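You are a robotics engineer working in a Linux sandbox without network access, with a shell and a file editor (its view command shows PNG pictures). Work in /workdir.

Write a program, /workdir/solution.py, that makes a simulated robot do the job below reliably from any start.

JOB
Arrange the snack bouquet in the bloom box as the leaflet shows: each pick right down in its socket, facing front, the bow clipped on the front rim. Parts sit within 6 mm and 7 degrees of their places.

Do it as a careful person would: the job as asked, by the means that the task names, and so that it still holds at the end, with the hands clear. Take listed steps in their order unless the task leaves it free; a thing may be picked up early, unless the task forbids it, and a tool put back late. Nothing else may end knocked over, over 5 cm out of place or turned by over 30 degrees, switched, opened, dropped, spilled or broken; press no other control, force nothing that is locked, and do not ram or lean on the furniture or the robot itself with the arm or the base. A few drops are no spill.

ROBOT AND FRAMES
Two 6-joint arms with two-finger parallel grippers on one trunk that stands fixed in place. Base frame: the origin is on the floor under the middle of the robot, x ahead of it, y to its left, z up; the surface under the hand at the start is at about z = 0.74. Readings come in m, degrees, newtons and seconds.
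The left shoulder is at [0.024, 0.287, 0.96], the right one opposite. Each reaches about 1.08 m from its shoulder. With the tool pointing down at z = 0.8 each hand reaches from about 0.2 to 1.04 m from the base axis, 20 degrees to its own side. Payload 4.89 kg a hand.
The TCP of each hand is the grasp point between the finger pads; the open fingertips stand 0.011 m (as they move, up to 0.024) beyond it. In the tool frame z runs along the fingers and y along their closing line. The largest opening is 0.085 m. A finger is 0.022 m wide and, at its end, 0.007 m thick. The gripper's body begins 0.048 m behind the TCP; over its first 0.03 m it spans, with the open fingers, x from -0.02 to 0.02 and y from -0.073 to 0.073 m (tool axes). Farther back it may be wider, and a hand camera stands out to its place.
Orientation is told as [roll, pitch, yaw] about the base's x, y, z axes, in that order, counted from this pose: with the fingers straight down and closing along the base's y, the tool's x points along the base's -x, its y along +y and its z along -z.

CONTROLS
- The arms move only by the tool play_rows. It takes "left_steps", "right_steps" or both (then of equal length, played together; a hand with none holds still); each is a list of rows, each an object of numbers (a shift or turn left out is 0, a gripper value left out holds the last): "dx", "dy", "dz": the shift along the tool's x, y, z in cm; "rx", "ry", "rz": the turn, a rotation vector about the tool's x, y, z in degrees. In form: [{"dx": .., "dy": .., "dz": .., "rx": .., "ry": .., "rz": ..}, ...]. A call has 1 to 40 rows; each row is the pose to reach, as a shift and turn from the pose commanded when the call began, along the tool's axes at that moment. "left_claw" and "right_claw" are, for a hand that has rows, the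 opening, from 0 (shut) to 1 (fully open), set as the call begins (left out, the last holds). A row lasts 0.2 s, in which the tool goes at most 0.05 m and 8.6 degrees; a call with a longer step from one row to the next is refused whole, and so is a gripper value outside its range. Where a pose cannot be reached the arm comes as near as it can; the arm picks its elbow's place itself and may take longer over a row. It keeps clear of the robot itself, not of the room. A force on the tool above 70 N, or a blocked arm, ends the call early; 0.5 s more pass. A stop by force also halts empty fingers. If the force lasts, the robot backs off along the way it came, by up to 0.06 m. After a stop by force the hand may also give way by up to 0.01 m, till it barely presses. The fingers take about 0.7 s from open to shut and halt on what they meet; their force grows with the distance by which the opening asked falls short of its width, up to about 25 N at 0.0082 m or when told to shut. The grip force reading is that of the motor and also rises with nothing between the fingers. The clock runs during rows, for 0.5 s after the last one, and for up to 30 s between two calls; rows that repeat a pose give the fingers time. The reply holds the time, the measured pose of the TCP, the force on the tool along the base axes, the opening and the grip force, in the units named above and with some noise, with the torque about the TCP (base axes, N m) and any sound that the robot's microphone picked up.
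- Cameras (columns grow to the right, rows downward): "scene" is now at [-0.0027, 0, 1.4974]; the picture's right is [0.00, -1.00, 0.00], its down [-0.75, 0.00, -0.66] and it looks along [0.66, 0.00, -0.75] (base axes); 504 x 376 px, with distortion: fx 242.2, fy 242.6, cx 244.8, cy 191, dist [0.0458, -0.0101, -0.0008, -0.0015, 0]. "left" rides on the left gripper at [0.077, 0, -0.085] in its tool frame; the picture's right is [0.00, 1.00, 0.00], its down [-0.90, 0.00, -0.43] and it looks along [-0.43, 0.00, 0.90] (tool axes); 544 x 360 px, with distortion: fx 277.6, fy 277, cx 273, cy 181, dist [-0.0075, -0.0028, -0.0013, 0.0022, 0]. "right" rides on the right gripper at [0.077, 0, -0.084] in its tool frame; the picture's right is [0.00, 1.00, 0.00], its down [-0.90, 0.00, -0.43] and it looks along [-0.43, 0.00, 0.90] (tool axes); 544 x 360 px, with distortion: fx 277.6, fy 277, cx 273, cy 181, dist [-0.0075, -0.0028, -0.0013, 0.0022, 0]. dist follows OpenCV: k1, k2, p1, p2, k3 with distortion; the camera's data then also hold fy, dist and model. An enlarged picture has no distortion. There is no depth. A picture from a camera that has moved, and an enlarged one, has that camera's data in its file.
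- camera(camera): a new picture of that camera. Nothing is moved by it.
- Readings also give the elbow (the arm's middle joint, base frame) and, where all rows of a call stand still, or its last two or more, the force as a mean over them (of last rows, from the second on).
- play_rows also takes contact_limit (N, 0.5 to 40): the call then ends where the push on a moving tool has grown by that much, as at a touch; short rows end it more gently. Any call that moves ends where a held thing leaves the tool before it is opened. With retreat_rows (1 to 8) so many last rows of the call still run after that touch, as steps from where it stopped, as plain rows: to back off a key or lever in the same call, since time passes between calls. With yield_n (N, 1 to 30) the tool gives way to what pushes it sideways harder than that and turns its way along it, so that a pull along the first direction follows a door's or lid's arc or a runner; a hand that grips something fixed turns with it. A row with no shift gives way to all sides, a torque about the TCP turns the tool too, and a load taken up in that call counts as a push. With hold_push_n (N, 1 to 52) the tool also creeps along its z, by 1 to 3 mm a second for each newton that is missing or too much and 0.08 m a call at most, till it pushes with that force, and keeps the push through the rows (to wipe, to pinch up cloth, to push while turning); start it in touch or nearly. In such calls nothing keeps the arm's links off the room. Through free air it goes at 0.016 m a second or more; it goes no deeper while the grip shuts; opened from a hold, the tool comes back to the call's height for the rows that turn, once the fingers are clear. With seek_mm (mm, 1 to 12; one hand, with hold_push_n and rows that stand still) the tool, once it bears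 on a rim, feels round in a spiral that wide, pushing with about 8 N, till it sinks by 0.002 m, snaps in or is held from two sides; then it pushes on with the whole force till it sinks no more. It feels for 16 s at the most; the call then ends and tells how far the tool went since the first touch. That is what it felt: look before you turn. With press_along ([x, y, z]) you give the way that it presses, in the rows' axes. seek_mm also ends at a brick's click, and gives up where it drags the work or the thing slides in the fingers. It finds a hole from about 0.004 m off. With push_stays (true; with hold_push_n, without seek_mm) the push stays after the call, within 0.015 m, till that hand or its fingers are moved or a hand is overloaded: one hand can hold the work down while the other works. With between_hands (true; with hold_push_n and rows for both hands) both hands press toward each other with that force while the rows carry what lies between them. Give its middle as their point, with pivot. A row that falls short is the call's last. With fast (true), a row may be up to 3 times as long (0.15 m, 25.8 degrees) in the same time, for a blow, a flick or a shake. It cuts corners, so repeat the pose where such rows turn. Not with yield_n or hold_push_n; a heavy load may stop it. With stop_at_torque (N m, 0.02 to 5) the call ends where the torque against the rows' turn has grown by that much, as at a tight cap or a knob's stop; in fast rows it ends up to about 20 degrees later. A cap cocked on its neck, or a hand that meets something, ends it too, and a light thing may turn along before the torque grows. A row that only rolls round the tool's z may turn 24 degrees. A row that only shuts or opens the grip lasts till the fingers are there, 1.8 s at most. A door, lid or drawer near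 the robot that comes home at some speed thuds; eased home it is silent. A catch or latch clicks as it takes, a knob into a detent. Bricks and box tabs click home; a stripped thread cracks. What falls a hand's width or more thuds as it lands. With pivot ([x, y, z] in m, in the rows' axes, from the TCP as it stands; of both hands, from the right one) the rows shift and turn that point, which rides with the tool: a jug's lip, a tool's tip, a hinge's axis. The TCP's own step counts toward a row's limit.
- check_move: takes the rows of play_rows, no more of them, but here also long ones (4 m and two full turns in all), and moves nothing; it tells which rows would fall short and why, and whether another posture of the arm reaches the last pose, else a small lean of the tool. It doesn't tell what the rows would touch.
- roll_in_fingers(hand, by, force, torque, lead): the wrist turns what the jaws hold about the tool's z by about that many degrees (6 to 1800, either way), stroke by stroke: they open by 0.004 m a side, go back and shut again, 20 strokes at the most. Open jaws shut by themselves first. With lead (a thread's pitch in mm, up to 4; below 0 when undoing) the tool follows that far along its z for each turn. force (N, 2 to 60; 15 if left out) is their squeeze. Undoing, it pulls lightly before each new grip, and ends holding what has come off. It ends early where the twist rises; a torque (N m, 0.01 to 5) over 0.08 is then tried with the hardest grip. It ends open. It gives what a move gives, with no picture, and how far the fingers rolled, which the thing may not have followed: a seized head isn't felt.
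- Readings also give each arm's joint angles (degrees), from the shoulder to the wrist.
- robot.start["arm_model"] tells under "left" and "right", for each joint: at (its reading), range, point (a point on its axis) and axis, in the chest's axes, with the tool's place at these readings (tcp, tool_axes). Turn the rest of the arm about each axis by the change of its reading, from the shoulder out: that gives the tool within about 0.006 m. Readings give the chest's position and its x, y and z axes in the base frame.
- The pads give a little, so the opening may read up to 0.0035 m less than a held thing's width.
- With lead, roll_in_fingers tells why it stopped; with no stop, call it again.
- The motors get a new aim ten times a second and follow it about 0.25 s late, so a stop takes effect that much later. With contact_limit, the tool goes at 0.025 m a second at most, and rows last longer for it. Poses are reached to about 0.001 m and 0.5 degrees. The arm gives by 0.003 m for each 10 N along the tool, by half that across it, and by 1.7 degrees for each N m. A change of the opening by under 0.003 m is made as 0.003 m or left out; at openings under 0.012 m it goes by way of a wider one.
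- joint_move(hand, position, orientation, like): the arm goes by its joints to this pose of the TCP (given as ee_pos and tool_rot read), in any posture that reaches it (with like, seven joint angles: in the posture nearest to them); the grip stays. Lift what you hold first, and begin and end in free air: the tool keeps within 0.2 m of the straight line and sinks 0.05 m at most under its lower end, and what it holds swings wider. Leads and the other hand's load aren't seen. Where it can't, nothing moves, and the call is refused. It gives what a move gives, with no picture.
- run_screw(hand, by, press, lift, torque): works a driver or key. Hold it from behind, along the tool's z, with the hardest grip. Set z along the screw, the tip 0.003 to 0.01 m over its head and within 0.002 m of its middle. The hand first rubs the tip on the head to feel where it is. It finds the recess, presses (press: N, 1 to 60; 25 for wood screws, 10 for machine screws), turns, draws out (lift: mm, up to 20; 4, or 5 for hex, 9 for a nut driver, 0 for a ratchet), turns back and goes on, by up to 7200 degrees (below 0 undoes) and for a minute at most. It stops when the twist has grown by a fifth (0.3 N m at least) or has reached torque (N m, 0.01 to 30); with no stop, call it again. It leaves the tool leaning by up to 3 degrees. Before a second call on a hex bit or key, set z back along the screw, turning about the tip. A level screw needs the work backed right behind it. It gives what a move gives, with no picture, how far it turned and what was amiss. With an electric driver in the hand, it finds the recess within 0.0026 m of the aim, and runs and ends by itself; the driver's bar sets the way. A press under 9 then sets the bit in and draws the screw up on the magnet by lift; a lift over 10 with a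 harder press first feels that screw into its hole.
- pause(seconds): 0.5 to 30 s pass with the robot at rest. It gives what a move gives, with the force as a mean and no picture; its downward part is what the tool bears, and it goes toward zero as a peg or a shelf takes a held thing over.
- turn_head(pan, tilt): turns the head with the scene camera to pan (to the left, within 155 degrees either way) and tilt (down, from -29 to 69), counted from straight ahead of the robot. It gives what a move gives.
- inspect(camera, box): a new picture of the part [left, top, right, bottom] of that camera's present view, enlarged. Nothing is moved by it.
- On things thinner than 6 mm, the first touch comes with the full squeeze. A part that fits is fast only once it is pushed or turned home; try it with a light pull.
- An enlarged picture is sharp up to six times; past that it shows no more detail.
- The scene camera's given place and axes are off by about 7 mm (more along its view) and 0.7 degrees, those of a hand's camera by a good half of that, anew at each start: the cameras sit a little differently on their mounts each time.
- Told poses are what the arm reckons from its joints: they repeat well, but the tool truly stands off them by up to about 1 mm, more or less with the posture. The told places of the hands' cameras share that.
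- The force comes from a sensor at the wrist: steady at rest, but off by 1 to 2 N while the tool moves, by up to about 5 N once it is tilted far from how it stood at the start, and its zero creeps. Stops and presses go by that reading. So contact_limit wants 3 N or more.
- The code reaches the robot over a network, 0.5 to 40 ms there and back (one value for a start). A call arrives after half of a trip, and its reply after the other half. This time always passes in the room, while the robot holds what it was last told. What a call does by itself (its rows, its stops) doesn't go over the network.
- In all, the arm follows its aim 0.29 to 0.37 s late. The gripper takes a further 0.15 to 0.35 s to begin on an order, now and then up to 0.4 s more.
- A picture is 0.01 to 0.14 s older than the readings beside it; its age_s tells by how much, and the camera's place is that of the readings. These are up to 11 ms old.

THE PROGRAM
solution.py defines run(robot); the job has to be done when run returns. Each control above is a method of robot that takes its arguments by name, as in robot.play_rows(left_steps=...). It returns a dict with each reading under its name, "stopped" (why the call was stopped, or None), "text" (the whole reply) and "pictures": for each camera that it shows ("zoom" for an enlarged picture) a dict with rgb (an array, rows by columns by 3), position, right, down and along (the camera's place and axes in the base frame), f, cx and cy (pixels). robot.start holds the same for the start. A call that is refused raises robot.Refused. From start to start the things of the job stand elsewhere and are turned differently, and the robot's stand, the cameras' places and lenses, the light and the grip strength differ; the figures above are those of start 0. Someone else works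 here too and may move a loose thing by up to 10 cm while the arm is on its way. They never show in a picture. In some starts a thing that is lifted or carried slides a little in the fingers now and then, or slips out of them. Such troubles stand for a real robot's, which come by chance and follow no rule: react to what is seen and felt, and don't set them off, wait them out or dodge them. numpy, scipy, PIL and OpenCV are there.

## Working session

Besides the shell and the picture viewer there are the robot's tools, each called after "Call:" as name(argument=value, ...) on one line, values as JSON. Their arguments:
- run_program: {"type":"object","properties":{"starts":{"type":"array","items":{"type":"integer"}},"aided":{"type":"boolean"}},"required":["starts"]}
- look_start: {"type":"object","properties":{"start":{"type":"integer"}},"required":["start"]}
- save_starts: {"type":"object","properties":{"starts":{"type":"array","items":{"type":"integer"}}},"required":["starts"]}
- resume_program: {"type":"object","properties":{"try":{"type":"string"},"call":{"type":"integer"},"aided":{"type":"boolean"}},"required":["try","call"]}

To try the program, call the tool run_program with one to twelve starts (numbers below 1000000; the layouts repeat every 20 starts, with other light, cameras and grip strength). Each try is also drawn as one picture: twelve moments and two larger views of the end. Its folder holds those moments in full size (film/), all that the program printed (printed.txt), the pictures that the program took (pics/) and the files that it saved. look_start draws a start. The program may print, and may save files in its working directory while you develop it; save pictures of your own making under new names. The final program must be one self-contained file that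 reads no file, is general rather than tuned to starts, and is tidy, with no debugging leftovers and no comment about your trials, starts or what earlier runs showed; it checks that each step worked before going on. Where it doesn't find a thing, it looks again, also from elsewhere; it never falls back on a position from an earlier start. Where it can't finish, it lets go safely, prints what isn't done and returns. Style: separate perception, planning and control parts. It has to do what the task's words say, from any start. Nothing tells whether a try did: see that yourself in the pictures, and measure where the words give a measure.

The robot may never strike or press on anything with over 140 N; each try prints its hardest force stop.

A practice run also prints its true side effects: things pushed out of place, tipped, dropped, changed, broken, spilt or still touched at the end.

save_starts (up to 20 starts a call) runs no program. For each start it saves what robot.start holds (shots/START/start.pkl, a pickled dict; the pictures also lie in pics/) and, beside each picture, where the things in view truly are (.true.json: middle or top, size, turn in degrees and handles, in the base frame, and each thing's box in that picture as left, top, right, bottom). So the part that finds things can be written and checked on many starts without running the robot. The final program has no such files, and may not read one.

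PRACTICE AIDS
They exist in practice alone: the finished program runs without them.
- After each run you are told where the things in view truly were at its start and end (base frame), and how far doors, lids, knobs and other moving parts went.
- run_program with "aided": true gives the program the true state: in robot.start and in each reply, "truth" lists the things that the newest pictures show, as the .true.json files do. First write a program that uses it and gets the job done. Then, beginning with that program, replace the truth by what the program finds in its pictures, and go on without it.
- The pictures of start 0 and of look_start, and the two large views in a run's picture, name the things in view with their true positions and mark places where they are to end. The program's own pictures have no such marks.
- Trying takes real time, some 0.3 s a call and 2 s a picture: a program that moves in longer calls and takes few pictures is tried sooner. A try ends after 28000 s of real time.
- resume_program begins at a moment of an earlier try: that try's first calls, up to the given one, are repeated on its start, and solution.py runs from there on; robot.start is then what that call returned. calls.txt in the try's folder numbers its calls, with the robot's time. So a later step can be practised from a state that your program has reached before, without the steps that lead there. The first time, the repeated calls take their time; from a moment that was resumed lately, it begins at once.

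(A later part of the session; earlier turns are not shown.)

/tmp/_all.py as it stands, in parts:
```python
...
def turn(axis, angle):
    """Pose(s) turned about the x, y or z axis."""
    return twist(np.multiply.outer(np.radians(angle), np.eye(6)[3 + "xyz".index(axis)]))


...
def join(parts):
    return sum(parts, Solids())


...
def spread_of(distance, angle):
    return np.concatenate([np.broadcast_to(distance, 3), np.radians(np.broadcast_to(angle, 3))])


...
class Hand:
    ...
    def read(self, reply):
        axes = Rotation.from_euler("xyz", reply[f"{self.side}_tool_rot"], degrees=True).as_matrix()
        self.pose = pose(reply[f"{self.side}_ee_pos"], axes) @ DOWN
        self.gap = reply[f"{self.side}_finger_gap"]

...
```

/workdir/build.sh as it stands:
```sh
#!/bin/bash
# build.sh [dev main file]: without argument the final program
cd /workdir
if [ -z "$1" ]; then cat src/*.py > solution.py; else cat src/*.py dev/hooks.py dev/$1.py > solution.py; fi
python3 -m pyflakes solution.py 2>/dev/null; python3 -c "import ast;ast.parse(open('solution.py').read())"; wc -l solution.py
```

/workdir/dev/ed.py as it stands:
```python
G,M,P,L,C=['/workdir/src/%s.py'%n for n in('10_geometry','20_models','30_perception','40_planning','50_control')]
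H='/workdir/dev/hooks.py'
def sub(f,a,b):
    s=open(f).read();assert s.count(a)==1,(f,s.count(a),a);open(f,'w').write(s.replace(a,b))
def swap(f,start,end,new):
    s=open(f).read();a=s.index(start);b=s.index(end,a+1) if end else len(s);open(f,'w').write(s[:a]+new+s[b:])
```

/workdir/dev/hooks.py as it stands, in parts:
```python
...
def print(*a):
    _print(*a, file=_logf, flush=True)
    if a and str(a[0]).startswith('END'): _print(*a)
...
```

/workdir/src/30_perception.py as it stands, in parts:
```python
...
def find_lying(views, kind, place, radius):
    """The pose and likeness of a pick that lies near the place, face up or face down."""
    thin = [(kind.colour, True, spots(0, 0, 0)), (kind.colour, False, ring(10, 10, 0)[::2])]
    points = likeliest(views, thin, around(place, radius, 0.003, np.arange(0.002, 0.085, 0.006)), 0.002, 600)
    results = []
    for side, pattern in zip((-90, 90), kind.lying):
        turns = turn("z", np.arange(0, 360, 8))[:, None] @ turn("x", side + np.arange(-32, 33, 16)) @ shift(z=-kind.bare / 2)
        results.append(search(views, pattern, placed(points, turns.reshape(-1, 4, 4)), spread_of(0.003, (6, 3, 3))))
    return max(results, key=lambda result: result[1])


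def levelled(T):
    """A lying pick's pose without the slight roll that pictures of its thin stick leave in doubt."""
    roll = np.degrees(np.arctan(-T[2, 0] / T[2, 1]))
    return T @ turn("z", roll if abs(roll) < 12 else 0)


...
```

View /workdir/v.png

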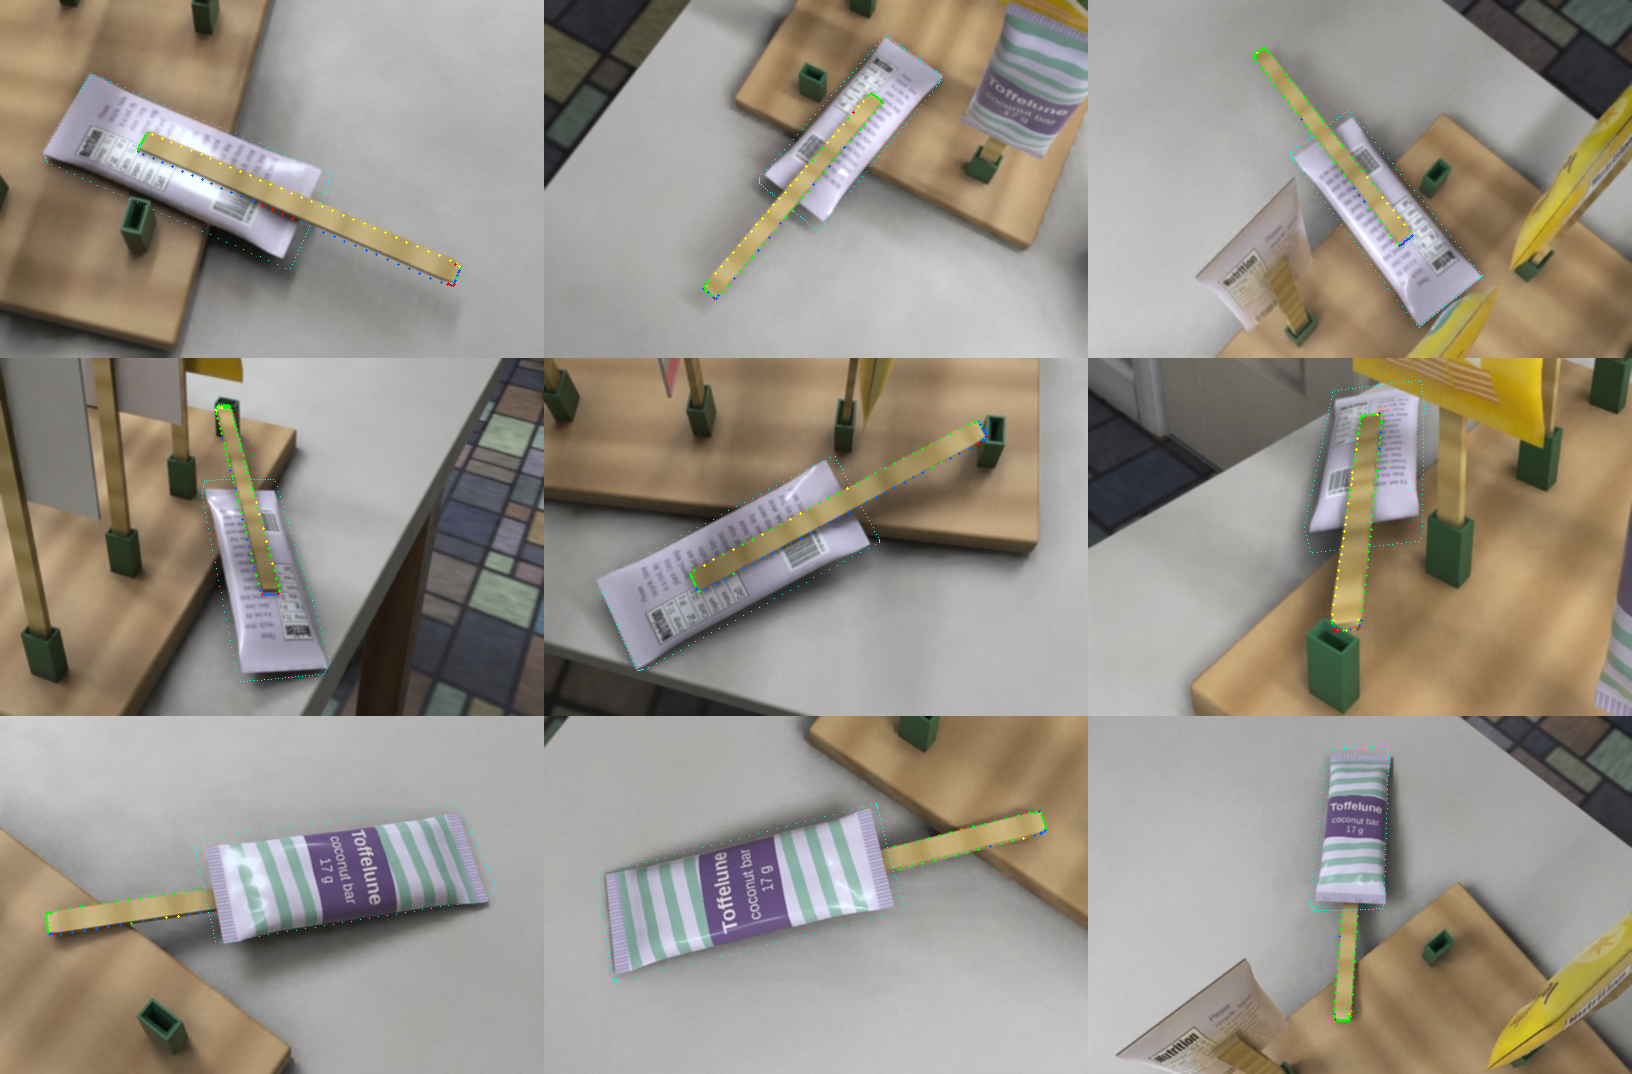

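```bash
cd /workdir && python3 - <<'E'
import sys;sys.path.insert(0,'dev')
from ed import *
sub(P,"spread_of(0.003, (6, 3, 3))))","spread_of(0.003, (6, 3, 0))))")
sub(P,"return T @ turn(\"z\", roll if abs(roll) < 12 else 0)","return T @ turn(\"z\", roll)")
sub(P,"without the slight roll that pictures of its thin stick leave in doubt","without the roll, which pictures of its thin stick leave in doubt")
E
./build.sh main_try
```

```text
1790 solution.py
```

Call:
run_program(starts=[5,20,21,22,23,27,29,31,34,36], aided=true)

```text
start 5: the program ran to its end; ended at 2343 s after 915 calls; force stops 0; side effects: none; picture: runs/020_start5/film.png
truly, at the start (base frame, m): bloom box middle [0.53, -0.046, 0.774], turned -155.0 degrees; pink daisy pick middle [0.516, -0.292, 0.801], turned -97.0 degrees; white daisy pick middle [0.587, -0.203, 0.801], turned -97.0 degrees; white daisy pick middle [0.576, -0.299, 0.801], turned -97.0 degrees; pink daisy pick middle [0.646, -0.21, 0.801], turned -97.0 degrees; owl pick middle [0.712, -0.218, 0.828], turned -97.0 degrees; greeting pick middle [0.641, -0.306, 0.823], turned -97.0 degrees; owl pick middle [0.701, -0.313, 0.828], turned -97.0 degrees; coconut pick middle [0.455, 0.25, 0.837], turned -95.0 degrees; wafer pick middle [0.514, 0.245, 0.848], turned -95.0 degrees; wafer pick middle [0.506, 0.149, 0.848], turned -95.0 degrees; coconut pick middle [0.447, 0.154, 0.837], turned -95.0 degrees; money pick middle [0.578, 0.24, 0.874], turned -95.0 degrees; money pick middle [0.57, 0.144, 0.874], turned -95.0 degrees; money pick middle [0.638, 0.235, 0.874], turned -95.0 degrees; clip-on bow middle [0.529, -0.196, 0.786], turned -97.0 degrees
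truly, at the end (base frame, m): bloom box middle [0.531, -0.042, 0.774], turned -157.0 degrees; pink daisy pick middle [0.581, 0.029, 0.82], turned -159.0 degrees; white daisy pick middle [0.562, -0.167, 0.801], turned -95.0 degrees; white daisy pick middle [0.536, 0.01, 0.823], turned -160.0 degrees; pink daisy pick middle [0.444, -0.03, 0.826], turned -156.0 degrees; owl pick middle [0.466, -0.056, 0.847], turned -159.0 degrees; greeting pick middle [0.526, -0.03, 0.845], turned -157.0 degrees; owl pick middle [0.586, -0.004, 0.847], turned -158.0 degrees; coconut pick middle [0.443, -0.089, 0.852], turned -156.0 degrees; wafer pick middle [0.57, -0.034, 0.869], turned -158.0 degrees; wafer pick middle [0.498, -0.064, 0.869], turned -155.0 degrees; coconut pick middle [0.625, -0.01, 0.851], turned -159.0 degrees; money pick middle [0.622, -0.045, 0.89], turned -156.0 degrees; money pick middle [0.545, -0.078, 0.896], turned -156.0 degrees; money pick middle [0.469, -0.11, 0.89], turned -157.0 degrees; clip-on bow middle [0.503, -0.161, 0.786], turned -95.0 degrees
END ['white daisy', 'bow'] cpu 251

start 20: the program ran to its end; ended at 1825 s after 766 calls; force stops 1, the hardest at 70 N; side effects: none; picture: runs/020_start20/film.png
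truly, at the start (base frame, m): bloom box middle [0.691, -0.006, 0.774], turned 39.0 degrees; pink daisy pick middle [0.834, -0.244, 0.801], turned -31.0 degrees; white daisy pick middle [0.783, -0.143, 0.801], turned -31.0 degrees; white daisy pick middle [0.865, -0.192, 0.801], turned -31.0 degrees; pink daisy pick middle [0.814, -0.092, 0.801], turned -31.0 degrees; owl pick middle [0.848, -0.035, 0.828], turned -31.0 degrees; greeting pick middle [0.899, -0.136, 0.823], turned -31.0 degrees; owl pick middle [0.93, -0.085, 0.828], turned -31.0 degrees; coconut pick middle [0.422, 0.168, 0.837], turned -73.0 degrees; wafer pick middle [0.479, 0.186, 0.848], turned -73.0 degrees; wafer pick middle [0.507, 0.094, 0.848], turned -73.0 degrees; coconut pick middle [0.437, 0.039, 0.763], turned 55.0 degrees; money pick middle [0.54, 0.205, 0.874], turned -73.0 degrees; money pick middle [0.569, 0.113, 0.874], turned -73.0 degrees; money pick middle [0.597, 0.223, 0.874], turned -73.0 degrees; clip-on bow middle [0.752, -0.193, 0.786], turned -31.0 degrees
truly, at the end (base frame, m): bloom box middle [0.689, -0.005, 0.774], turned 39.0 degrees; pink daisy pick middle [0.66, -0.087, 0.821], turned 41.0 degrees; white daisy pick middle [0.698, -0.056, 0.823], turned 41.0 degrees; white daisy pick middle [0.737, -0.025, 0.823], turned 42.0 degrees; pink daisy pick middle [0.775, 0.005, 0.821], turned 40.0 degrees; owl pick middle [0.647, -0.057, 0.847], turned 38.0 degrees; greeting pick middle [0.697, -0.016, 0.845], turned 38.0 degrees; coconut pick middle [0.607, -0.061, 0.852], turned 39.0 degrees; wafer pick middle [0.654, -0.024, 0.869], turned 38.0 degrees; wafer pick middle [0.714, 0.025, 0.869], turned 38.0 degrees; coconut pick middle [0.761, 0.063, 0.852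], turned 39.0 degrees; money pick middle [0.601, -0.027, 0.89], turned 39.0 degrees; money pick middle [0.729, 0.076, 0.89], turned 39.0 degrees; money pick middle [0.665, 0.025, 0.896], turned 39.0 degrees; clip-on bow middle [0.73, -0.051, 0.794], turned 40.0 degrees; door lever middle [0.644, 0.872, 1.021], turned to -0.0 degrees (shut 0.0, open 40.0)
truly, parts that move: door lever turns from 0 (shut) to 40 (open) degrees: -0 at the start, -0 to -0 on the way, -0 at the end
END ['bow'] cpu 85

start 21: the program ran to its end; ended at 3556 s after 1376 calls; force stops 0; side effects: none; picture: runs/020_start21/film.png
truly, at the start (base frame, m): bloom box middle [0.611, 0.036, 0.774], turned -59.0 degrees; pink daisy pick middle [0.463, -0.254, 0.801], turned -122.0 degrees; white daisy pick middle [0.565, -0.205, 0.801], turned -122.0 degrees; white daisy pick middle [0.537, -0.293, 0.762], turned 19.0 degrees; pink daisy pick middle [0.615, -0.237, 0.801], turned -122.0 degrees; owl pick middle [0.671, -0.272, 0.828], turned -122.0 degrees; greeting pick middle [0.569, -0.321, 0.823], turned -122.0 degrees; owl pick middle [0.619, -0.353, 0.828], turned -122.0 degrees; coconut pick middle [0.566, 0.335, 0.837], turned -91.0 degrees; wafer pick middle [0.626, 0.335, 0.848], turned -91.0 degrees; wafer pick middle [0.625, 0.239, 0.848], turned -91.0 degrees; coconut pick middle [0.565, 0.239, 0.837], turned -91.0 degrees; money pick middle [0.69, 0.334, 0.874], turned -91.0 degrees; money pick middle [0.689, 0.238, 0.874], turned -91.0 degrees; money pick middle [0.75, 0.334, 0.874], turned -91.0 degrees; clip-on bow middle [0.515, -0.173, 0.786], turned -122.0 degrees
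truly, at the end (base frame, m): bloom box middle [0.617, 0.041, 0.774], turned -56.0 degrees; pink daisy pick middle [0.539, 0.077, 0.821], turned -52.0 degrees; white daisy pick middle [0.566, 0.036, 0.824], turned -53.0 degrees; white daisy pick middle [0.593, -0.005, 0.823], turned -53.0 degrees; pink daisy pick middle [0.414, -0.109, 0.754], turned -90.0 degrees; owl pick middle [0.642, -0.02, 0.847], turned -58.0 degrees; greeting pick middle [0.606, 0.033, 0.845], turned -56.0 degrees; owl pick middle [0.57, 0.088, 0.847], turned -56.0 degrees; coconut pick middle [0.569, 0.128, 0.852], turned -56.0 degrees; wafer pick middle [0.602, 0.077, 0.869], turned -56.0 degrees; wafer pick middle [0.645, 0.013, 0.869], turned -55.0 degrees; coconut pick middle [0.679, -0.037, 0.852], turned -56.0 degrees; money pick middle [0.604, 0.13, 0.89], turned -57.0 degrees; money pick middle [0.649, 0.062, 0.896], turned -56.0 degrees; money pick middle [0.695, -0.007, 0.89], turned -57.0 degrees; clip-on bow middle [0.567, 0.007, 0.795], turned -56.0 degrees
END ['pink daisy', 'pink daisy', 'coconut'] cpu 459

start 22: the program ran to its end; ended at 3005 s after 1255 calls; force stops 0; side effects: none; picture: runs/020_start22/film.png
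truly, at the start (base frame, m): bloom box middle [0.561, -0.045, 0.774], turned -62.0 degrees; pink daisy pick middle [0.545, -0.305, 0.801], turned -104.0 degrees; white daisy pick middle [0.627, -0.227, 0.801], turned -104.0 degrees; white daisy pick middle [0.629, -0.319, 0.762], turned 17.0 degrees; pink daisy pick middle [0.677, -0.231, 0.762], turned 158.0 degrees; owl pick middle [0.749, -0.259, 0.828], turned -104.0 degrees; greeting pick middle [0.667, -0.337, 0.823], turned -104.0 degrees; owl pick middle [0.725, -0.352, 0.828], turned -104.0 degrees; coconut pick middle [0.43, 0.214, 0.837], turned -86.0 degrees; wafer pick middle [0.489, 0.218, 0.848], turned -86.0 degrees; wafer pick middle [0.495, 0.122, 0.848], turned -86.0 degrees; coconut pick middle [0.435, 0.119, 0.837], turned -86.0 degrees; money pick middle [0.553, 0.222, 0.874], turned -86.0 degrees; money pick middle [0.559, 0.126, 0.874], turned -86.0 degrees; money pick middle [0.613, 0.226, 0.874], turned -86.0 degrees; clip-on bow middle [0.571, -0.212, 0.786], turned -104.0 degrees
truly, at the end (base frame, m): bloom box middle [0.559, -0.043, 0.774], turned -62.0 degrees; pink daisy pick middle [0.484, 0.0, 0.821], turned -62.0 degrees; white daisy pick middle [0.508, -0.043, 0.823], turned -58.0 degrees; white daisy pick middle [0.531, -0.086, 0.823], turned -66.0 degrees; pink daisy pick middle [0.554, -0.129, 0.821], turned -65.0 degrees; owl pick middle [0.517, 0.008, 0.847], turned -61.0 degrees; greeting pick middle [0.666, -0.336, 0.823], turned -105.0 degrees; owl pick middle [0.578, -0.106, 0.848], turned -62.0 degrees; coconut pick middle [0.519, 0.048, 0.852], turned -64.0 degrees; wafer pick middle [0.547, -0.005, 0.869], turned -62.0 degrees; wafer pick middle [0.355,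 -0.047, 0.747], turned -112.0 degrees; coconut pick middle [0.613, -0.127, 0.852], turned -60.0 degrees; money pick middle [0.554, 0.048, 0.89], turned -62.0 degrees; money pick middle [0.632, -0.097, 0.89], turned -61.0 degrees; money pick middle [0.592, -0.025, 0.896], turned -62.0 degrees; clip-on bow middle [0.505, -0.072, 0.795], turned -62.0 degrees
END ['greeting', 'owl', 'wafer'] cpu 128

start 23: the program ran to its end; ended at 1945 s after 808 calls; force stops 0; side effects: none; picture: runs/020_start23/film.png
truly, at the start (base frame, m): bloom box middle [0.668, -0.049, 0.774], turned -117.0 degrees; pink daisy pick middle [0.584, -0.402, 0.801], turned -98.0 degrees; white daisy pick middle [0.657, -0.315, 0.801], turned -98.0 degrees; white daisy pick middle [0.644, -0.41, 0.801], turned -98.0 degrees; pink daisy pick middle [0.71, -0.335, 0.762], turned -124.0 degrees; owl pick middle [0.782, -0.333, 0.828], turned -98.0 degrees; greeting pick middle [0.709, -0.42, 0.823], turned -98.0 degrees; owl pick middle [0.768, -0.428, 0.828], turned -98.0 degrees; coconut pick middle [0.538, 0.271, 0.757], turned 147.0 degrees; wafer pick middle [0.574, 0.226, 0.848], turned -86.0 degrees; wafer pick middle [0.58, 0.13, 0.848], turned -86.0 degrees; coconut pick middle [0.521, 0.127, 0.837], turned -86.0 degrees; money pick middle [0.638, 0.23, 0.874], turned -86.0 degrees; money pick middle [0.644, 0.135, 0.874], turned -86.0 degrees; money pick middle [0.698, 0.234, 0.874], turned -86.0 degrees; clip-on bow middle [0.599, -0.307, 0.786], turned -98.0 degrees
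truly, at the end (base frame, m): bloom box middle [0.667, -0.049, 0.774], turned -116.0 degrees; pink daisy pick middle [0.659, 0.037, 0.821], turned -119.0 degrees; white daisy pick middle [0.638, -0.006, 0.823], turned -120.0 degrees; white daisy pick middle [0.615, -0.051, 0.823], turned -116.0 degrees; pink daisy pick middle [0.594, -0.095, 0.821], turned -116.0 degrees; owl pick middle [0.627, -0.101, 0.848], turned -116.0 degrees; greeting pick middle [0.655, -0.043, 0.845], turned -116.0 degrees; owl pick middle [0.684, 0.015, 0.847], turned -115.0 degrees; coconut pick middle [0.631, -0.142, 0.852], turned -116.0 degrees; wafer pick middle [0.691, -0.018, 0.869], turned -117.0 degrees; wafer pick middle [0.657, -0.087, 0.869], turned -116.0 degrees; coconut pick middle [0.718, 0.036, 0.852], turned -117.0 degrees; money pick middle [0.739, 0.008, 0.89], turned -116.0 degrees; money pick middle [0.702, -0.065, 0.896], turned -117.0 degrees; money pick middle [0.665, -0.14, 0.89], turned -118.0 degrees; clip-on bow middle [0.613, -0.021, 0.794], turned -116.0 degrees
END [] cpu 104

start 27: the program ran to its end; ended at 3155 s after 1168 calls; force stops 0; side effects: none; picture: runs/020_start27/film.png
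truly, at the start (base frame, m): bloom box middle [0.625, 0.085, 0.774], turned -76.0 degrees; pink daisy pick middle [0.458, -0.212, 0.801], turned -104.0 degrees; white daisy pick middle [0.531, -0.135, 0.762], turned 0.0 degrees; white daisy pick middle [0.517, -0.227, 0.801], turned -104.0 degrees; pink daisy pick middle [0.596, -0.138, 0.762], turned 122.0 degrees; owl pick middle [0.662, -0.165, 0.828], turned -104.0 degrees; greeting pick middle [0.58, -0.243, 0.823], turned -104.0 degrees; owl pick middle [0.638, -0.258, 0.828], turned -104.0 degrees; coconut pick middle [0.538, 0.357, 0.837], turned -94.0 degrees; wafer pick middle [0.597, 0.352, 0.848], turned -94.0 degrees; wafer pick middle [0.59, 0.257, 0.848], turned -94.0 degrees; coconut pick middle [0.53, 0.261, 0.837], turned -94.0 degrees; money pick middle [0.661, 0.347, 0.874], turned -94.0 degrees; money pick middle [0.654, 0.252, 0.874], turned -94.0 degrees; money pick middle [0.721, 0.343, 0.874], turned -94.0 degrees; clip-on bow middle [0.483, -0.12, 0.786], turned -104.0 degrees
truly, at the end (base frame, m): bloom box middle [0.626, 0.086, 0.774], turned -76.0 degrees; pink daisy pick middle [0.565, 0.147, 0.821], turned -74.0 degrees; white daisy pick middle [0.53, -0.134, 0.762], turned -1.0 degrees; white daisy pick middle [0.532, 0.094, 0.748], turned -9.0 degrees; pink daisy pick middle [0.6, 0.003, 0.821], turned -74.0 degrees; owl pick middle [0.629, 0.019, 0.847], turned -78.0 degrees; greeting pick middle [0.613, 0.083, 0.845], turned -77.0 degrees; owl pick middle [0.598, 0.146, 0.848], turned -76.0 degrees; coconut pick middle [0.658, -0.009, 0.852], turned -76.0 degrees; wafer pick middle [0.625, 0.125, 0.87], turned -76.0 degrees; wafer pick middle [0.643, 0.05, 0.869], turned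 -76.0 degrees; coconut pick middle [0.53, 0.261, 0.837], turned -94.0 degrees; money pick middle [0.644, 0.175, 0.89], turned -76.0 degrees; money pick middle [0.683, 0.015, 0.89], turned -77.0 degrees; money pick middle [0.663, 0.094, 0.896], turned -76.0 degrees; clip-on bow middle [0.567, 0.072, 0.795], turned -76.0 degrees
END ['white daisy', 'white daisy', 'coconut'] cpu 407

start 29: the program ran to its end; ended at 1930 s after 782 calls; force stops 0; side effects: none; picture: runs/020_start29/film.png
truly, at the start (base frame, m): bloom box middle [0.692, -0.078, 0.774], turned -137.0 degrees; pink daisy pick middle [0.529, -0.372, 0.762], turned 102.0 degrees; white daisy pick middle [0.593, -0.303, 0.801], turned -100.0 degrees; white daisy pick middle [0.577, -0.397, 0.801], turned -100.0 degrees; pink daisy pick middle [0.631, -0.316, 0.762], turned 167.0 degrees; owl pick middle [0.717, -0.324, 0.828], turned -100.0 degrees; greeting pick middle [0.641, -0.409, 0.823], turned -100.0 degrees; owl pick middle [0.7, -0.419, 0.828], turned -100.0 degrees; coconut pick middle [0.587, 0.211, 0.754], turned 42.0 degrees; wafer pick middle [0.703, 0.202, 0.848], turned -97.0 degrees; wafer pick middle [0.691, 0.106, 0.848], turned -97.0 degrees; coconut pick middle [0.632, 0.114, 0.837], turned -97.0 degrees; money pick middle [0.766, 0.194, 0.874], turned -97.0 degrees; money pick middle [0.755, 0.099, 0.874], turned -97.0 degrees; money pick middle [0.826, 0.187, 0.874], turned -97.0 degrees; clip-on bow middle [0.536, -0.292, 0.786], turned -100.0 degrees
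truly, at the end (base frame, m): bloom box middle [0.692, -0.078, 0.774], turned -137.0 degrees; pink daisy pick middle [0.607, -0.095, 0.821], turned -136.0 degrees; white daisy pick middle [0.679, -0.028, 0.823], turned -135.0 degrees; white daisy pick middle [0.643, -0.062, 0.823], turned -134.0 degrees; pink daisy pick middle [0.715, 0.005, 0.821], turned -134.0 degrees; owl pick middle [0.635, -0.113, 0.847], turned -138.0 degrees; greeting pick middle [0.682, -0.068, 0.845], turned -137.0 degrees; owl pick middle [0.73, -0.025, 0.847], turned -137.0 degrees; coconut pick middle [0.624, -0.151, 0.852], turned -137.0 degrees; wafer pick middle [0.725, -0.057, 0.869], turned -137.0 degrees; wafer pick middle [0.669, -0.11, 0.869], turned -137.0 degrees; coconut pick middle [0.77, -0.016, 0.852], turned -136.0 degrees; money pick middle [0.718, -0.106, 0.896], turned -136.0 degrees; money pick middle [0.778, -0.05, 0.89], turned -135.0 degrees; money pick middle [0.657, -0.162, 0.89], turned -137.0 degrees; clip-on bow middle [0.652, -0.031, 0.794], turned -137.0 degrees
END [] cpu 108

start 31: the program ran to its end; ended at 1636 s after 683 calls; force stops 0; side effects: none; picture: runs/020_start31/film.png
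truly, at the start (base frame, m): bloom box middle [0.604, -0.064, 0.774], turned -38.0 degrees; pink daisy pick middle [0.568, -0.462, 0.801], turned -64.0 degrees; white daisy pick middle [0.575, -0.351, 0.771], turned -46.0 degrees; white daisy pick middle [0.622, -0.436, 0.801], turned -64.0 degrees; pink daisy pick middle [0.633, -0.323, 0.801], turned -64.0 degrees; owl pick middle [0.692, -0.294, 0.828], turned -64.0 degrees; greeting pick middle [0.681, -0.406, 0.823], turned -64.0 degrees; owl pick middle [0.734, -0.38, 0.828], turned -64.0 degrees; coconut pick middle [0.573, 0.222, 0.837], turned -99.0 degrees; wafer pick middle [0.632, 0.213, 0.848], turned -99.0 degrees; wafer pick middle [0.617, 0.118, 0.848], turned -99.0 degrees; coconut pick middle [0.558, 0.127, 0.837], turned -99.0 degrees; money pick middle [0.695, 0.203, 0.874], turned -99.0 degrees; money pick middle [0.68, 0.108, 0.874], turned -99.0 degrees; money pick middle [0.754, 0.193, 0.874], turned -99.0 degrees; clip-on bow middle [0.526, -0.376, 0.786], turned -64.0 degrees
truly, at the end (base frame, m): bloom box middle [0.601, -0.064, 0.774], turned -38.0 degrees; pink daisy pick middle [0.516, -0.054, 0.821], turned -34.0 degrees; white daisy pick middle [0.593, -0.115, 0.823], turned -41.0 degrees; white daisy pick middle [0.554, -0.084, 0.823], turned -38.0 degrees; pink daisy pick middle [0.631, -0.145, 0.821], turned -41.0 degrees; owl pick middle [0.542, -0.034, 0.848], turned -37.0 degrees; greeting pick middle [0.593, -0.075, 0.845], turned -37.0 degrees; owl pick middle [0.644, -0.114, 0.848], turned -38.0 degrees; coconut pick middle [0.528, 0.004, 0.852], turned -39.0 degrees; wafer pick middle [0.576, -0.034, 0.869], turned -38.0 degrees; wafer pick middle [0.637, -0.082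, 0.869], turned -39.0 degrees; coconut pick middle [0.685, -0.119, 0.852], turned -36.0 degrees; money pick middle [0.56, 0.017, 0.89], turned -39.0 degrees; money pick middle [0.625, -0.034, 0.896], turned -39.0 degrees; money pick middle [0.691, -0.085, 0.89], turned -39.0 degrees; clip-on bow middle [0.563, -0.112, 0.794], turned -38.0 degrees
END ['coconut'] cpu 77

start 34: the program ran to its end; ended at 2425 s after 974 calls; force stops 0; side effects: none; picture: runs/020_start34/film.png
truly, at the start (base frame, m): bloom box middle [0.63, 0.052, 0.774], turned 66.0 degrees; pink daisy pick middle [0.612, -0.321, 0.801], turned -90.0 degrees; white daisy pick middle [0.672, -0.225, 0.801], turned -90.0 degrees; white daisy pick middle [0.651, -0.316, 0.762], turned -160.0 degrees; pink daisy pick middle [0.732, -0.225, 0.801], turned -90.0 degrees; owl pick middle [0.798, -0.225, 0.828], turned -90.0 degrees; greeting pick middle [0.738, -0.321, 0.823], turned -90.0 degrees; owl pick middle [0.798, -0.321, 0.828], turned -90.0 degrees; coconut pick middle [0.531, 0.386, 0.747], turned 21.0 degrees; wafer pick middle [0.64, 0.364, 0.848], turned -85.0 degrees; wafer pick middle [0.648, 0.268, 0.848], turned -85.0 degrees; coconut pick middle [0.59, 0.205, 0.747], turned -90.0 degrees; money pick middle [0.703, 0.369, 0.874], turned -85.0 degrees; money pick middle [0.711, 0.274, 0.874], turned -85.0 degrees; money pick middle [0.763, 0.374, 0.874], turned -85.0 degrees; clip-on bow middle [0.613, -0.225, 0.786], turned -90.0 degrees
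truly, at the end (base frame, m): bloom box middle [0.643, 0.045, 0.774], turned 66.0 degrees; pink daisy pick middle [0.655, -0.04, 0.821], turned 67.0 degrees; white daisy pick middle [0.674, 0.004, 0.823], turned 64.0 degrees; white daisy pick middle [0.694, 0.05, 0.823], turned 67.0 degrees; pink daisy pick middle [0.714, 0.094, 0.821], turned 64.0 degrees; owl pick middle [0.681, 0.099, 0.847], turned 65.0 degrees; greeting pick middle [0.655, 0.04, 0.845], turned 66.0 degrees; owl pick middle [0.629, -0.02, 0.848], turned 67.0 degrees; coconut pick middle [0.676, 0.139, 0.852], turned 66.0 degrees; wafer pick middle [0.62, 0.013, 0.869], turned 65.0 degrees; wafer pick middle [0.651, 0.083, 0.869], turned 67.0 degrees; coconut pick middle [0.595, -0.043, 0.852], turned 66.0 degrees; money pick middle [0.574, -0.015, 0.89], turned 66.0 degrees; money pick middle [0.607, 0.06, 0.896], turned 67.0 degrees; money pick middle [0.641, 0.136, 0.89], turned 66.0 degrees; clip-on bow middle [0.699, 0.022, 0.805], turned 66.0 degrees
END ['bow'] cpu 137

start 36: the program ran to its end; ended at 2144 s after 875 calls; force stops 0; side effects: none; picture: runs/020_start36/film.png
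truly, at the start (base frame, m): bloom box middle [0.582, 0.036, 0.774], turned -18.0 degrees; pink daisy pick middle [0.446, -0.289, 0.801], turned -75.0 degrees; white daisy pick middle [0.479, -0.181, 0.801], turned -75.0 degrees; white daisy pick middle [0.504, -0.274, 0.801], turned -75.0 degrees; pink daisy pick middle [0.553, -0.161, 0.771], turned 112.0 degrees; owl pick middle [0.601, -0.148, 0.828], turned -75.0 degrees; greeting pick middle [0.568, -0.256, 0.823], turned -75.0 degrees; owl pick middle [0.626, -0.241, 0.828], turned -75.0 degrees; coconut pick middle [0.591, 0.324, 0.76], turned 133.0 degrees; wafer pick middle [0.576, 0.279, 0.848], turned -82.0 degrees; wafer pick middle [0.59, 0.184, 0.848], turned -82.0 degrees; coconut pick middle [0.531, 0.175, 0.837], turned -82.0 degrees; money pick middle [0.64, 0.288, 0.874], turned -82.0 degrees; money pick middle [0.653, 0.193, 0.874], turned -82.0 degrees; money pick middle [0.699, 0.296, 0.874], turned -82.0 degrees; clip-on bow middle [0.422, -0.196, 0.786], turned -75.0 degrees
truly, at the end (base frame, m): bloom box middle [0.579, 0.037, 0.774], turned -18.0 degrees; pink daisy pick middle [0.495, 0.017, 0.821], turned -15.0 degrees; white daisy pick middle [0.541, 0.002, 0.823], turned -18.0 degrees; white daisy pick middle [0.588, -0.013, 0.823], turned -22.0 degrees; pink daisy pick middle [0.635, -0.028, 0.821], turned -18.0 degrees; owl pick middle [0.637, 0.005, 0.847], turned -18.0 degrees; greeting pick middle [0.575, 0.025, 0.845], turned -18.0 degrees; owl pick middle [0.513, 0.045, 0.848], turned -16.0 degrees; coconut pick middle [0.676, 0.014, 0.852], turned -16.0 degrees; wafer pick middle [0.545, 0.056, 0.87], turned -18.0 degrees; wafer pick middle [0.618, 0.032, 0.869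], turned -18.0 degrees; coconut pick middle [0.487, 0.075, 0.852], turned -18.0 degrees; money pick middle [0.512, 0.099, 0.89], turned -17.0 degrees; money pick middle [0.591, 0.074, 0.896], turned -16.0 degrees; money pick middle [0.67, 0.048, 0.89], turned -18.0 degrees; clip-on bow middle [0.561, -0.021, 0.795], turned -16.0 degrees
END ['bow'] cpu 109
```

```bash
cd /workdir; for s in 5 20 21 22 23 27 29 31 34 36; do echo "== $s"; grep -n '^Trouble\|nowhere\|STOP\|Error' runs/020_start$s/log.txt | sed 's/Trouble: //; s/the //g' | awk -F: '{k=$2; if(k==p){c++}else{if(p!="")printf "%s:%s%s | ", l,substr(p,1,60),(c>1?" x"c:""); p=k;c=1;l=$1}} END{printf "%s:%s x%d\n",l,substr(p,1,60),c}'; done
```

```text
== 5
41:  236 c103    STOP stopped in row 4 (right hand) | 44:stopped in row 4 (right hand) | 58:white daisy is not where it lay. | 80:flower rack is not where it was. | 128:white daisy is nowhere to be seen | 143:white daisy is not where it lay. x8 | 239:owl did not go into its seat. | 326: 1658 c635    STOP stopped in row 6 (left hand) | 329:stopped in row 6 (left hand) | 340: 1726 c657    STOP stopped in row 25 (right hand) | 343:stopped in row 25 (right hand) | 444:no grip takes bow to its place. x24
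== 20
38:pink daisy did not go into its seat. | 128:owl did not go into its seat. | 241:fingers did not close on coconut. | 357: 1777 c744     STOP stopped in row 2 (right hand) | 361:stopped in row 2 (right hand) x1
== 21
59:fingers did not close on white daisy. | 82:left hand did not get where it was sent. x8 | 188:white daisy did not go into its seat. x8 | 319:pink daisy is not where it lay. x8 | 430:white daisy is not where it lay. x4 | 504:pink daisy is not where it lay. x8
== 22
59:fingers did not close on white daisy. | 68:fingers did not close on pink daisy. | 150:no grip takes greeting to its place. x24 | 274:wafer did not go into its seat. x2 | 364:fingers did not close on wafer. x8 | 467:no room to look at wafer in hand. x3 | 489:wafer is not to be seen in hand. | 502:fingers did not close on wafer. x7 | 588:no room to look at wafer in hand. x3 | 609:fingers did not close on wafer. x8 | 712:no room to look at wafer in hand. x3 | 733:wafer has slid too far in fingers. | 745: 2570 c1077    STOP stopped in row 8 (right hand) | 749:stopped in row 8 (right hand) x1
== 23
77:fingers did not close on pink daisy. | 128:owl did not go into its seat. x2 | 237:fingers did not close on coconut. | 273:coconut has slid too far in fingers. | 279:no room to pass coconut from hand to hand. x7
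== 27
43:fingers did not close on white daisy. | 55:  288 c125    STOP stopped in row 10 (right hand) | 59:stopped in row 10 (right hand) | 72:no way to pick up white daisy where it lies. x14 | 198:fingers did not close on pink daisy. | 207:no way to pick up white daisy where it lies. x32 | 569:owl did not go into its seat. | 624:no grip takes coconut to its place. x24 | 720: 2247 c787    STOP stopped in row 8 (left hand) | 724:stopped in row 8 (left hand) | 751: 2375 c833    STOP stopped in row 8 (left hand) | 755:stopped in row 8 (left hand) | 810:money is not to be seen in hand. | 815: 2629 c935     STOP stopped in row 5 (right hand) | 819:stopped in row 5 (right hand) | 832:fingers met something on their way to money. x6
== 29
27:fingers did not close on pink daisy. | 30:no grip takes pink daisy to its place. x7 | 89:fingers did not close on pink daisy. x3 | 261:fingers did not close on coconut. | 344:money did not go into its seat. x1
== 31
44:fingers did not close on white daisy. x1
== 34
59:fingers did not close on white daisy. | 92:  509 c205    STOP stopped in row 4 (right hand) | 95:stopped in row 4 (right hand) | 117:white daisy is not to be seen in hand. x5 | 178:fingers did not close on white daisy. | 190:white daisy is not to be seen in hand. | 278:owl did not go into its seat. | 339:fingers did not close on coconut. x2 | 390:fingers met something on their way to coconut. | 494:bow did not go into its seat. | 509:bloom box is not where it was. x1
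== 36
36:pink daisy did not go into its seat. | 85:white daisy did not go into its seat. | 108:fingers did not close on pink daisy. | 162:  805 c331    STOP stopped in row 13 (right hand) | 165:stopped in row 13 (right hand) | 214:owl did not go into its seat. | 275:fingers did not close on coconut. | 377:money did not go into its seat. x1
```

```bash
cd /workdir && for s in 5 20 22 27 34 36; do grep -H 'STOP\|SOUND' runs/020_start$s/log.txt | cut -c10-175; done; sed -n 28,82p runs/020_start5/log.txt | grep -v 'EXC\|route' | cut -c1-130
```

```text
start5/log.txt:  236 c103    STOP stopped in row 4 (right hand): the held thing left the tool; the commanded pose is now the measured one
start5/log.txt: 1658 c635    STOP stopped in row 6 (left hand): the held thing left the tool; the commanded pose is now the measured one
start5/log.txt: 1726 c657    STOP stopped in row 25 (right hand): the arm was blocked (forearm on something outside); the commanded pose is now the measured one
start20/log.txt: 1777 c744     STOP stopped in row 2 (right hand): the force on the tool passed its limit at 70 N (the readings are from after the stop); the commande
start22/log.txt: 1177 c486    SOUND thud
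start22/log.txt: 2570 c1077    STOP stopped in row 8 (right hand): the held thing left the tool; the commanded pose is now the measured one
start22/log.txt: 2570 c1077    SOUND thud, thud
start27/log.txt:  288 c125    STOP stopped in row 10 (right hand): the held thing left the tool; the commanded pose is now the measured one
start27/log.txt:  288 c125    SOUND thud
start27/log.txt: 2247 c787    STOP stopped in row 8 (left hand): the held thing left the tool; the commanded pose is now the measured one
start27/log.txt: 2247 c787    SOUND thud
start27/log.txt: 2375 c833    STOP stopped in row 8 (left hand): the held thing left the tool; the commanded pose is now the measured one
start27/log.txt: 2375 c833    SOUND thud
start27/log.txt: 2629 c935     STOP stopped in row 5 (right hand): the held thing left the tool; the commanded pose is now the measured one
start34/log.txt:  509 c205    STOP stopped in row 4 (right hand): the held thing left the tool; the commanded pose is now the measured one
start34/log.txt:  676 c290   SOUND thud
start36/log.txt:  805 c331    STOP stopped in row 13 (right hand): the held thing left the tool; the commanded pose is now the measured one
  176 c78     fit v27-29 -> Fit([379.69  40.64 831.37] -90.3 sh 0.94 n 135) 
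  176 c78    gauge moved [-0.8   0.91  1.29] [ 0.42 -0.07 -0.09] gap 7.5
  189 c83    fit v30-30 -> Fit([530.16 -45.69 740.  ] -155.4 sh 0.81 n 365) 
  191 c85    fit v31-31 -> Fit([530.16 -45.43 740.  ] -155.5 sh 0.84 n 375) 
  198 c89    force [0.  0.3 0.3]
  205 c91    force [ 1.8 -0.1  3. ]
  209 c92    touch, left [-0.85  0.16  9.67] F [1.2, 0.7, 2.0] gap 0.0075
  215 c94  fill white daisy
  215 c94   take right white daisy
  221 c97    fit v32-32 -> Fit([ 619.36 -255.8   740.  ] -97.0 sh 0.93 n 106) 
  233 c101    closed right 7.5 43.1 [0.4, 0.9, 0.5]
  234 c102    touch, left [  0.45   0.81 -23.81] F [-1.5, 0.7, 7.1] gap 0.0
  234 c102   set_in right white daisy
  236 c103    STOP stopped in row 4 (right hand): the held thing left the tool; the commanded pose is now the measured one
Trouble: stopped in row 4 (right hand): the held thing left the tool; the commanded pose is now the measured one.
  237 c104  closed right 0.0 34.7 [-0.2, 0.6, -1.0]
  237 c104  lose white daisy
  237 c104  hunt white daisy
  250 c111   find_lying v33-35 white daisy -> (<[ 591. -209.  833.] -28> 0.282) [4s]
  250 c111  fill white daisy
  250 c111   pick_up white daisy
  250 c111    study white daisy
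  270 c117     find_lying v36-38 white daisy -> (<[ 594. -213.  820.] 19> 0.277) [4s]
  270 c117     fit v36-38 -> Fit([ 595.35 -209.75  823.62] 22.7 sh 0.21 n 37) 
  270 c117     lose white daisy
Trouble: the white daisy is not where it lay.
  270 c117  fill white daisy
  270 c117   take right white daisy
  282 c120    fit v39-39 -> Fit([ 620.31 -256.44  740.  ] -97.1 sh 0.94 n 179) 
  294 c124    closed right 7.5 43.0 [0.7, 0.4, 0.5]
  297 c125   set_in right white daisy
  304 c128    gauge right white daisy
  319 c136     fit v40-42 -> Fit([379.26  41.25 830.58] -120.8 sh 0.96 n 139) 
  319 c136     fit v40-42 -> Fit([379.26  41.24 830.42] -120.9 sh 0.97 n 141) 
  319 c136     fit v40-42 -> Fit([379.3   41.35 829.99] -120.9 sh 0.97 n 141) 
  319 c136     fit v40-42 -> Fit([379.26  41.28 830.31] -121.1 sh 0.96 n 139) 
  319 c136    gauge moved [-0.53 -1.21  0.52] [-0.03 -0.49 -1.08] gap 7.5
  327 c139    fit v43-43 -> Fit([529.44 -44.34 740.  ] -156.3 sh 0.83 n 444) 
  329 c141    fit v44-44 -> Fit([529.1 -44.3 740. ] -156.3 sh 0.83 n 377) 
  335 c145    force [0.4 0.3 0.4]
  343 c147    force [0.9 0.3 4.2]
  348 c148    touch, left [ 0.26 -0.02  9.51] F [0.1, 0.1, 2.8] gap 0.0075
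  353 c150  fill pink daisy
  353 c150   take right pink daisy
  360 c154    fit v45-45 -> Fit([ 620.41 -255.03  740.  ] -97.1 sh 0.01 n 2) 
Trouble: the flower rack is not where it was.
  360 c154  find_again flower rack
  360 c154   park left
```

```bash
cd /workdir && f(){ echo "== $1"; sed -n $2p runs/020_start$1/log.txt | grep -v 'EXC\|route\|^Trouble: stopped\| fit v.*-.* -> Fit.*sh 0.[0-9]* n [0-9]* $^' | cut -c1-112; }; f 5 321,345; f 27 50,72;  f 27 714,756 | grep -v ' fit '; f 34 84,100 | grep -v ' fit '; f 36 150,172 | grep -v ' fit '
```

```text
== 5
 1629 c625  fill coconut
 1629 c625   take left coconut
 1639 c628    fit v188-188 -> Fit([548.54 193.64 740.  ] -94.7 sh 0.92 n 83) 
 1651 c632    closed left 13.899999999999999 42.8 [0.6, -0.2, 0.6]
 1654 c633   set_in left coconut
 1658 c635    STOP stopped in row 6 (left hand): the held thing left the tool; the commanded pose is now the mea
 1659 c636  closed left 0.0 34.4 [0.2, -0.1, -0.3]
 1659 c636  lose coconut
 1659 c636  hunt coconut
 1679 c643   find_lying v189-191 coconut -> (<[416. 201. 780.] -167> 0.604) [5s]
 1679 c643  fill coconut
 1679 c643   pick_up coconut
 1679 c643    study coconut
 1697 c649     find_lying v192-194 coconut -> (<[417. 200. 782.] -167> 0.707) [5s]
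 1697 c649     fit v192-194 -> Fit([416.2  200.44 782.15] -165.9 sh 0.98 n 129) 
 1697 c649    plan_rescue coconut -> (right <[  0. -25.  77.] 0> 0.038 0.052) 
 1726 c657    STOP stopped in row 25 (right hand): the arm was blocked (forearm on something outside); the comma
 1730 c659  fill coconut
 1730 c659   take left coconut
== 27
  279 c122     fit v35-37 -> Fit([418.72  -0.76 830.64] -89.5 sh 0.97 n 140) 
  279 c122     fit v35-37 -> Fit([418.73  -0.73 830.76] -89.9 sh 0.96 n 133) 
  279 c122     fit v35-37 -> Fit([418.69  -0.97 830.17] -89.9 sh 0.96 n 133) 
  279 c122     fit v35-37 -> Fit([418.72  -0.81 830.79] -90.2 sh 0.97 n 140) 
  279 c122    gauge moved [ 0.59 -0.5   0.69] [-0.06  0.04  0.12] gap 7.2
  288 c125    STOP stopped in row 10 (right hand): the held thing left the tool; the commanded pose is now the m
  288 c125    SOUND thud
  289 c126  closed right 0.0 27.5 [-0.5, -0.2, -0.4]
  289 c126  lose white daisy
  289 c126  hunt white daisy
  312 c135   find_lying v38-40 white daisy -> (<[533.  98. 742.] 171> 0.768) [5s]
  312 c135  fill white daisy
  312 c135   pick_up white daisy
  312 c135    study white daisy
  331 c141     find_lying v41-43 white daisy -> (<[533. 100. 748.] 170> 0.782) [4s]
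  331 c141     fit v41-43 -> Fit([533.54 102.01 745.27] 171.2 sh 0.84 n 134) 
Trouble: no way to pick up the white daisy where it lies.
== 27
 2217 c776  fill money
 2217 c776   take left money
 2237 c783    closed left 1.2 30.4 [1.4, -0.2, 0.6]
 2240 c784   set_in left money
 2247 c787    STOP stopped in row 8 (left hand): the held thing left the tool; the commanded pose is now the mea
 2247 c787    SOUND thud
 2249 c788  closed left 0.0 31.1 [1.4, -0.2, 0.5]
 2249 c788  lose money
 2249 c788  hunt money
 2262 c795   find_lying v258-260 money -> (<[396.  -4. 747.] -42> 0.654) [5s]
 2262 c795  fill money
 2262 c795   pick_up money
 2262 c795    study money
 2287 c803     find_lying v261-263 money -> (<[397.  -4. 741.] -42> 0.738) [5s]
 2287 c803    plan_rescue money -> (right <[ 0. 19. 32.] 0> 0.008 0.022) 
 2307 c808    closed right 7.9 38.2 [-1.0, -0.3, 1.3]
 2311 c809   hand_over right money
 2318 c810    gauge right money
 2326 c816    gauge moved [-0.43 -1.3  -0.02] [-0.1  -0.06 -1.34] gap 7.9
 2342 c821    closed left 1.2 30.1 [2.1, -2.4, 2.9]
 2352 c824   set_in left money
 2358 c826    gauge left money
 2368 c831    gauge moved [ 0.47 -0.1   0.28] [-0.07 -0.31  0.06] gap 1.2
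 2375 c833    STOP stopped in row 8 (left hand): the held thing left the tool; the commanded pose is now the mea
 2375 c833    SOUND thud
 2377 c834  closed left 0.0 30.9 [1.1, -1.6, 0.1]
== 34
  472 c191    closed right 4.1000000000000005 25.4 [-0.6, 0.5, 2.3]
  477 c192   hand_over right white daisy
  482 c194    gauge right white daisy
  490 c199    gauge moved [-1.08 -5.18 -0.34] [0.44 0.04 1.34] gap 4.1000000000000005
  509 c205    STOP stopped in row 4 (right hand): the held thing left the tool; the commanded pose is now the me
  516 c208  closed right 0.0 23.4 [0.1, -0.7, 0.0]
  516 c208  lose white daisy
  516 c208  hunt white daisy
  534 c216   find_lying v56-58 white daisy -> (<[481. -10. 742.] 118> 0.759) [4s]
  534 c216  fill white daisy
== 36
  740 c304    gauge moved [ 0.73 -0.88  0.77] [-0.31  0.1  -1.79] gap 1.0
  762 c316    force [-1.  -0.2 -1. ]
  769 c318    force [-2.2 -0.8  3.5]
  774 c319    touch, left [ 0.41 -0.54  9.58] F [-1.1, 0.2, 1.5] gap 0.001
  780 c321  fill greeting
  780 c321   take right greeting
  799 c329    closed right 3.8 26.1 [-0.4, 0.5, -0.2]
  802 c330   set_in right greeting
  805 c331    STOP stopped in row 13 (right hand): the held thing left the tool; the commanded pose is now the m
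  807 c332  closed right 0.0 25.3 [-0.6, 0.1, -0.1]
  807 c332  lose greeting
  807 c332  hunt greeting
  826 c339   find_lying v82-84 greeting -> (<[397. -18. 742.] -102> 0.715) [5s]
  826 c339  fill greeting
  826 c339   pick_up greeting
  826 c339    study greeting
```

```bash
cd /workdir && cat > /tmp/t.py <<'E'
import re,glob
for d in sorted(glob.glob('/workdir/runs/020_*'))+['/workdir/runs/015_start15']:
    L=open(d+'/log.txt').read().split('\n');out=[];t0=None;n=0;sl=[]
    for l in L:
        m=re.match(r' *(\d+) c\d+ +(.*)',l)
        if not m: continue
        t,x=int(m[1]),m[2]
        if x.startswith('closed') and float(x.split()[2])>.3 and t0 is None: t0=t;n+=1;F=x.split()[3]
        if x.startswith('fill') and prev.startswith(('touch','force','height')): t0=None
        if 'left the tool' in x and x.startswith('STOP'): out.append(f'grasp#{n} +{t-t0 if t0 else None}s @{t}');t0=None
        if x.startswith('gauge moved'):
            v=[float(a) for a in re.findall(r'-?\d+\.\d*',x)]
            if max(map(abs,v[:3]))>2.5: sl.append(f'{t}:{v[0]:.0f},{v[1]:.0f},{v[2]:.0f}/{v[3]:.0f},{v[4]:.0f},{v[5]:.0f}')
        prev=x
    print(d[-7:],F,out,' '.join(sl[:14]))
E
python3 /tmp/t.py
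```

```text
start20 17.1 [] 625:-1,-3,1/-1,1,-1 676:-4,-4,0/-2,1,1
start21 16.8 [] 602:-0,-4,-3/-2,-2,3 646:-1,-6,1/-4,2,-3 686:-12,1,14/3,13,2 733:-0,-3,-3/-5,0,-0 780:-4,2,5/4,4,2 866:-5,1,12/6,3,1 1848:-1,-6,1/0,0,0 1893:4,0,-2/0,-1,0 3287:0,1,3/0,-0,-0
start22 26.2 ['grasp#7 +1288s @2570'] 586:2,-0,-18/7,-1,0 630:-6,-1,17/-0,4,1 844:0,-4,-0/-2,-0,0 1057:1,-4,-3/-0,0,2 1100:-3,-0,2/-0,1,-1 1454:1,-2,6/-10,1,2 1503:-1,0,8/-11,2,0 1549:1,-6,-14/-14,-0,2 1633:-1,0,-5/0,1,-0 1731:-0,-1,5/-1,0,0 1770:0,-0,4/-0,-1,1 1898:2,-1,-5/-1,-3,0 2255:0,-0,4/-1,0,-1 2294:-0,-1,-4/-1,-1,-1
start23 34.1 [] 642:0,-5,2/-2,0,-0 690:-1,-3,0/-3,-1,0 1321:1,15,-17/4,1,2
start27 34.2 ['grasp#2 +33s @288', 'grasp#8 +10s @2247', 'grasp#9 +68s @2375', 'grasp#12 +35s @2629'] 1143:3,1,0/7,-2,-0 1863:6,-0,-2/-0,-2,1 2641:-2,6,-7/6,-1,-1 2673:-0,4,-6/7,1,1 2738:4,3,-4/4,1,3 2772:-6,-1,1/-2,1,2 2807:1,3,1/2,-1,2
start29 33.4 [] 504:-2,-5,1/-0,1,3 542:-3,0,-2/1,3,-1 664:0,-7,-19/1,0,-4 703:1,0,18/-0,-1,-1 1366:2,1,9/1,-3,-1 1405:-2,-1,-11/-1,3,-0 1723:0,-0,3/-0,-0,-0
start31 26.6 [] 482:1,-4,3/1,0,-4 989:1,2,5/-0,-0,0
start34 21.9 ['grasp#3 +168s @509'] 490:-1,-5,-0/0,0,1 626:-2,-4,23/-14,-1,-1 818:-3,-1,0/-0,-1,-0 1089:0,-3,1/-1,-0,1
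start36 22.4 ['grasp#5 +6s @805'] 169:2,-0,3/-0,-0,1 212:-6,-2,9/-1,5,0 423:-12,-1,11/-1,10,1 580:-3,-9,4/-2,1,-1 624:7,1,-1/0,-2,1 1265:-1,-0,-3/-0,0,-0 1536:1,-4,-0/-2,-1,-1 1647:-0,0,3/-0,0,-0 1727:-0,1,3/0,0,-1 1881:4,0,-5/-0,-1,-1
_start5 36.1 ['grasp#2 +3s @236', 'grasp#8 +7s @1658'] 1176:1,-1,-7/-0,-0,1 1242:-0,1,-7/1,-1,1
start15 29.0 [] 837:2,-4,2/-1,-0,-0
```

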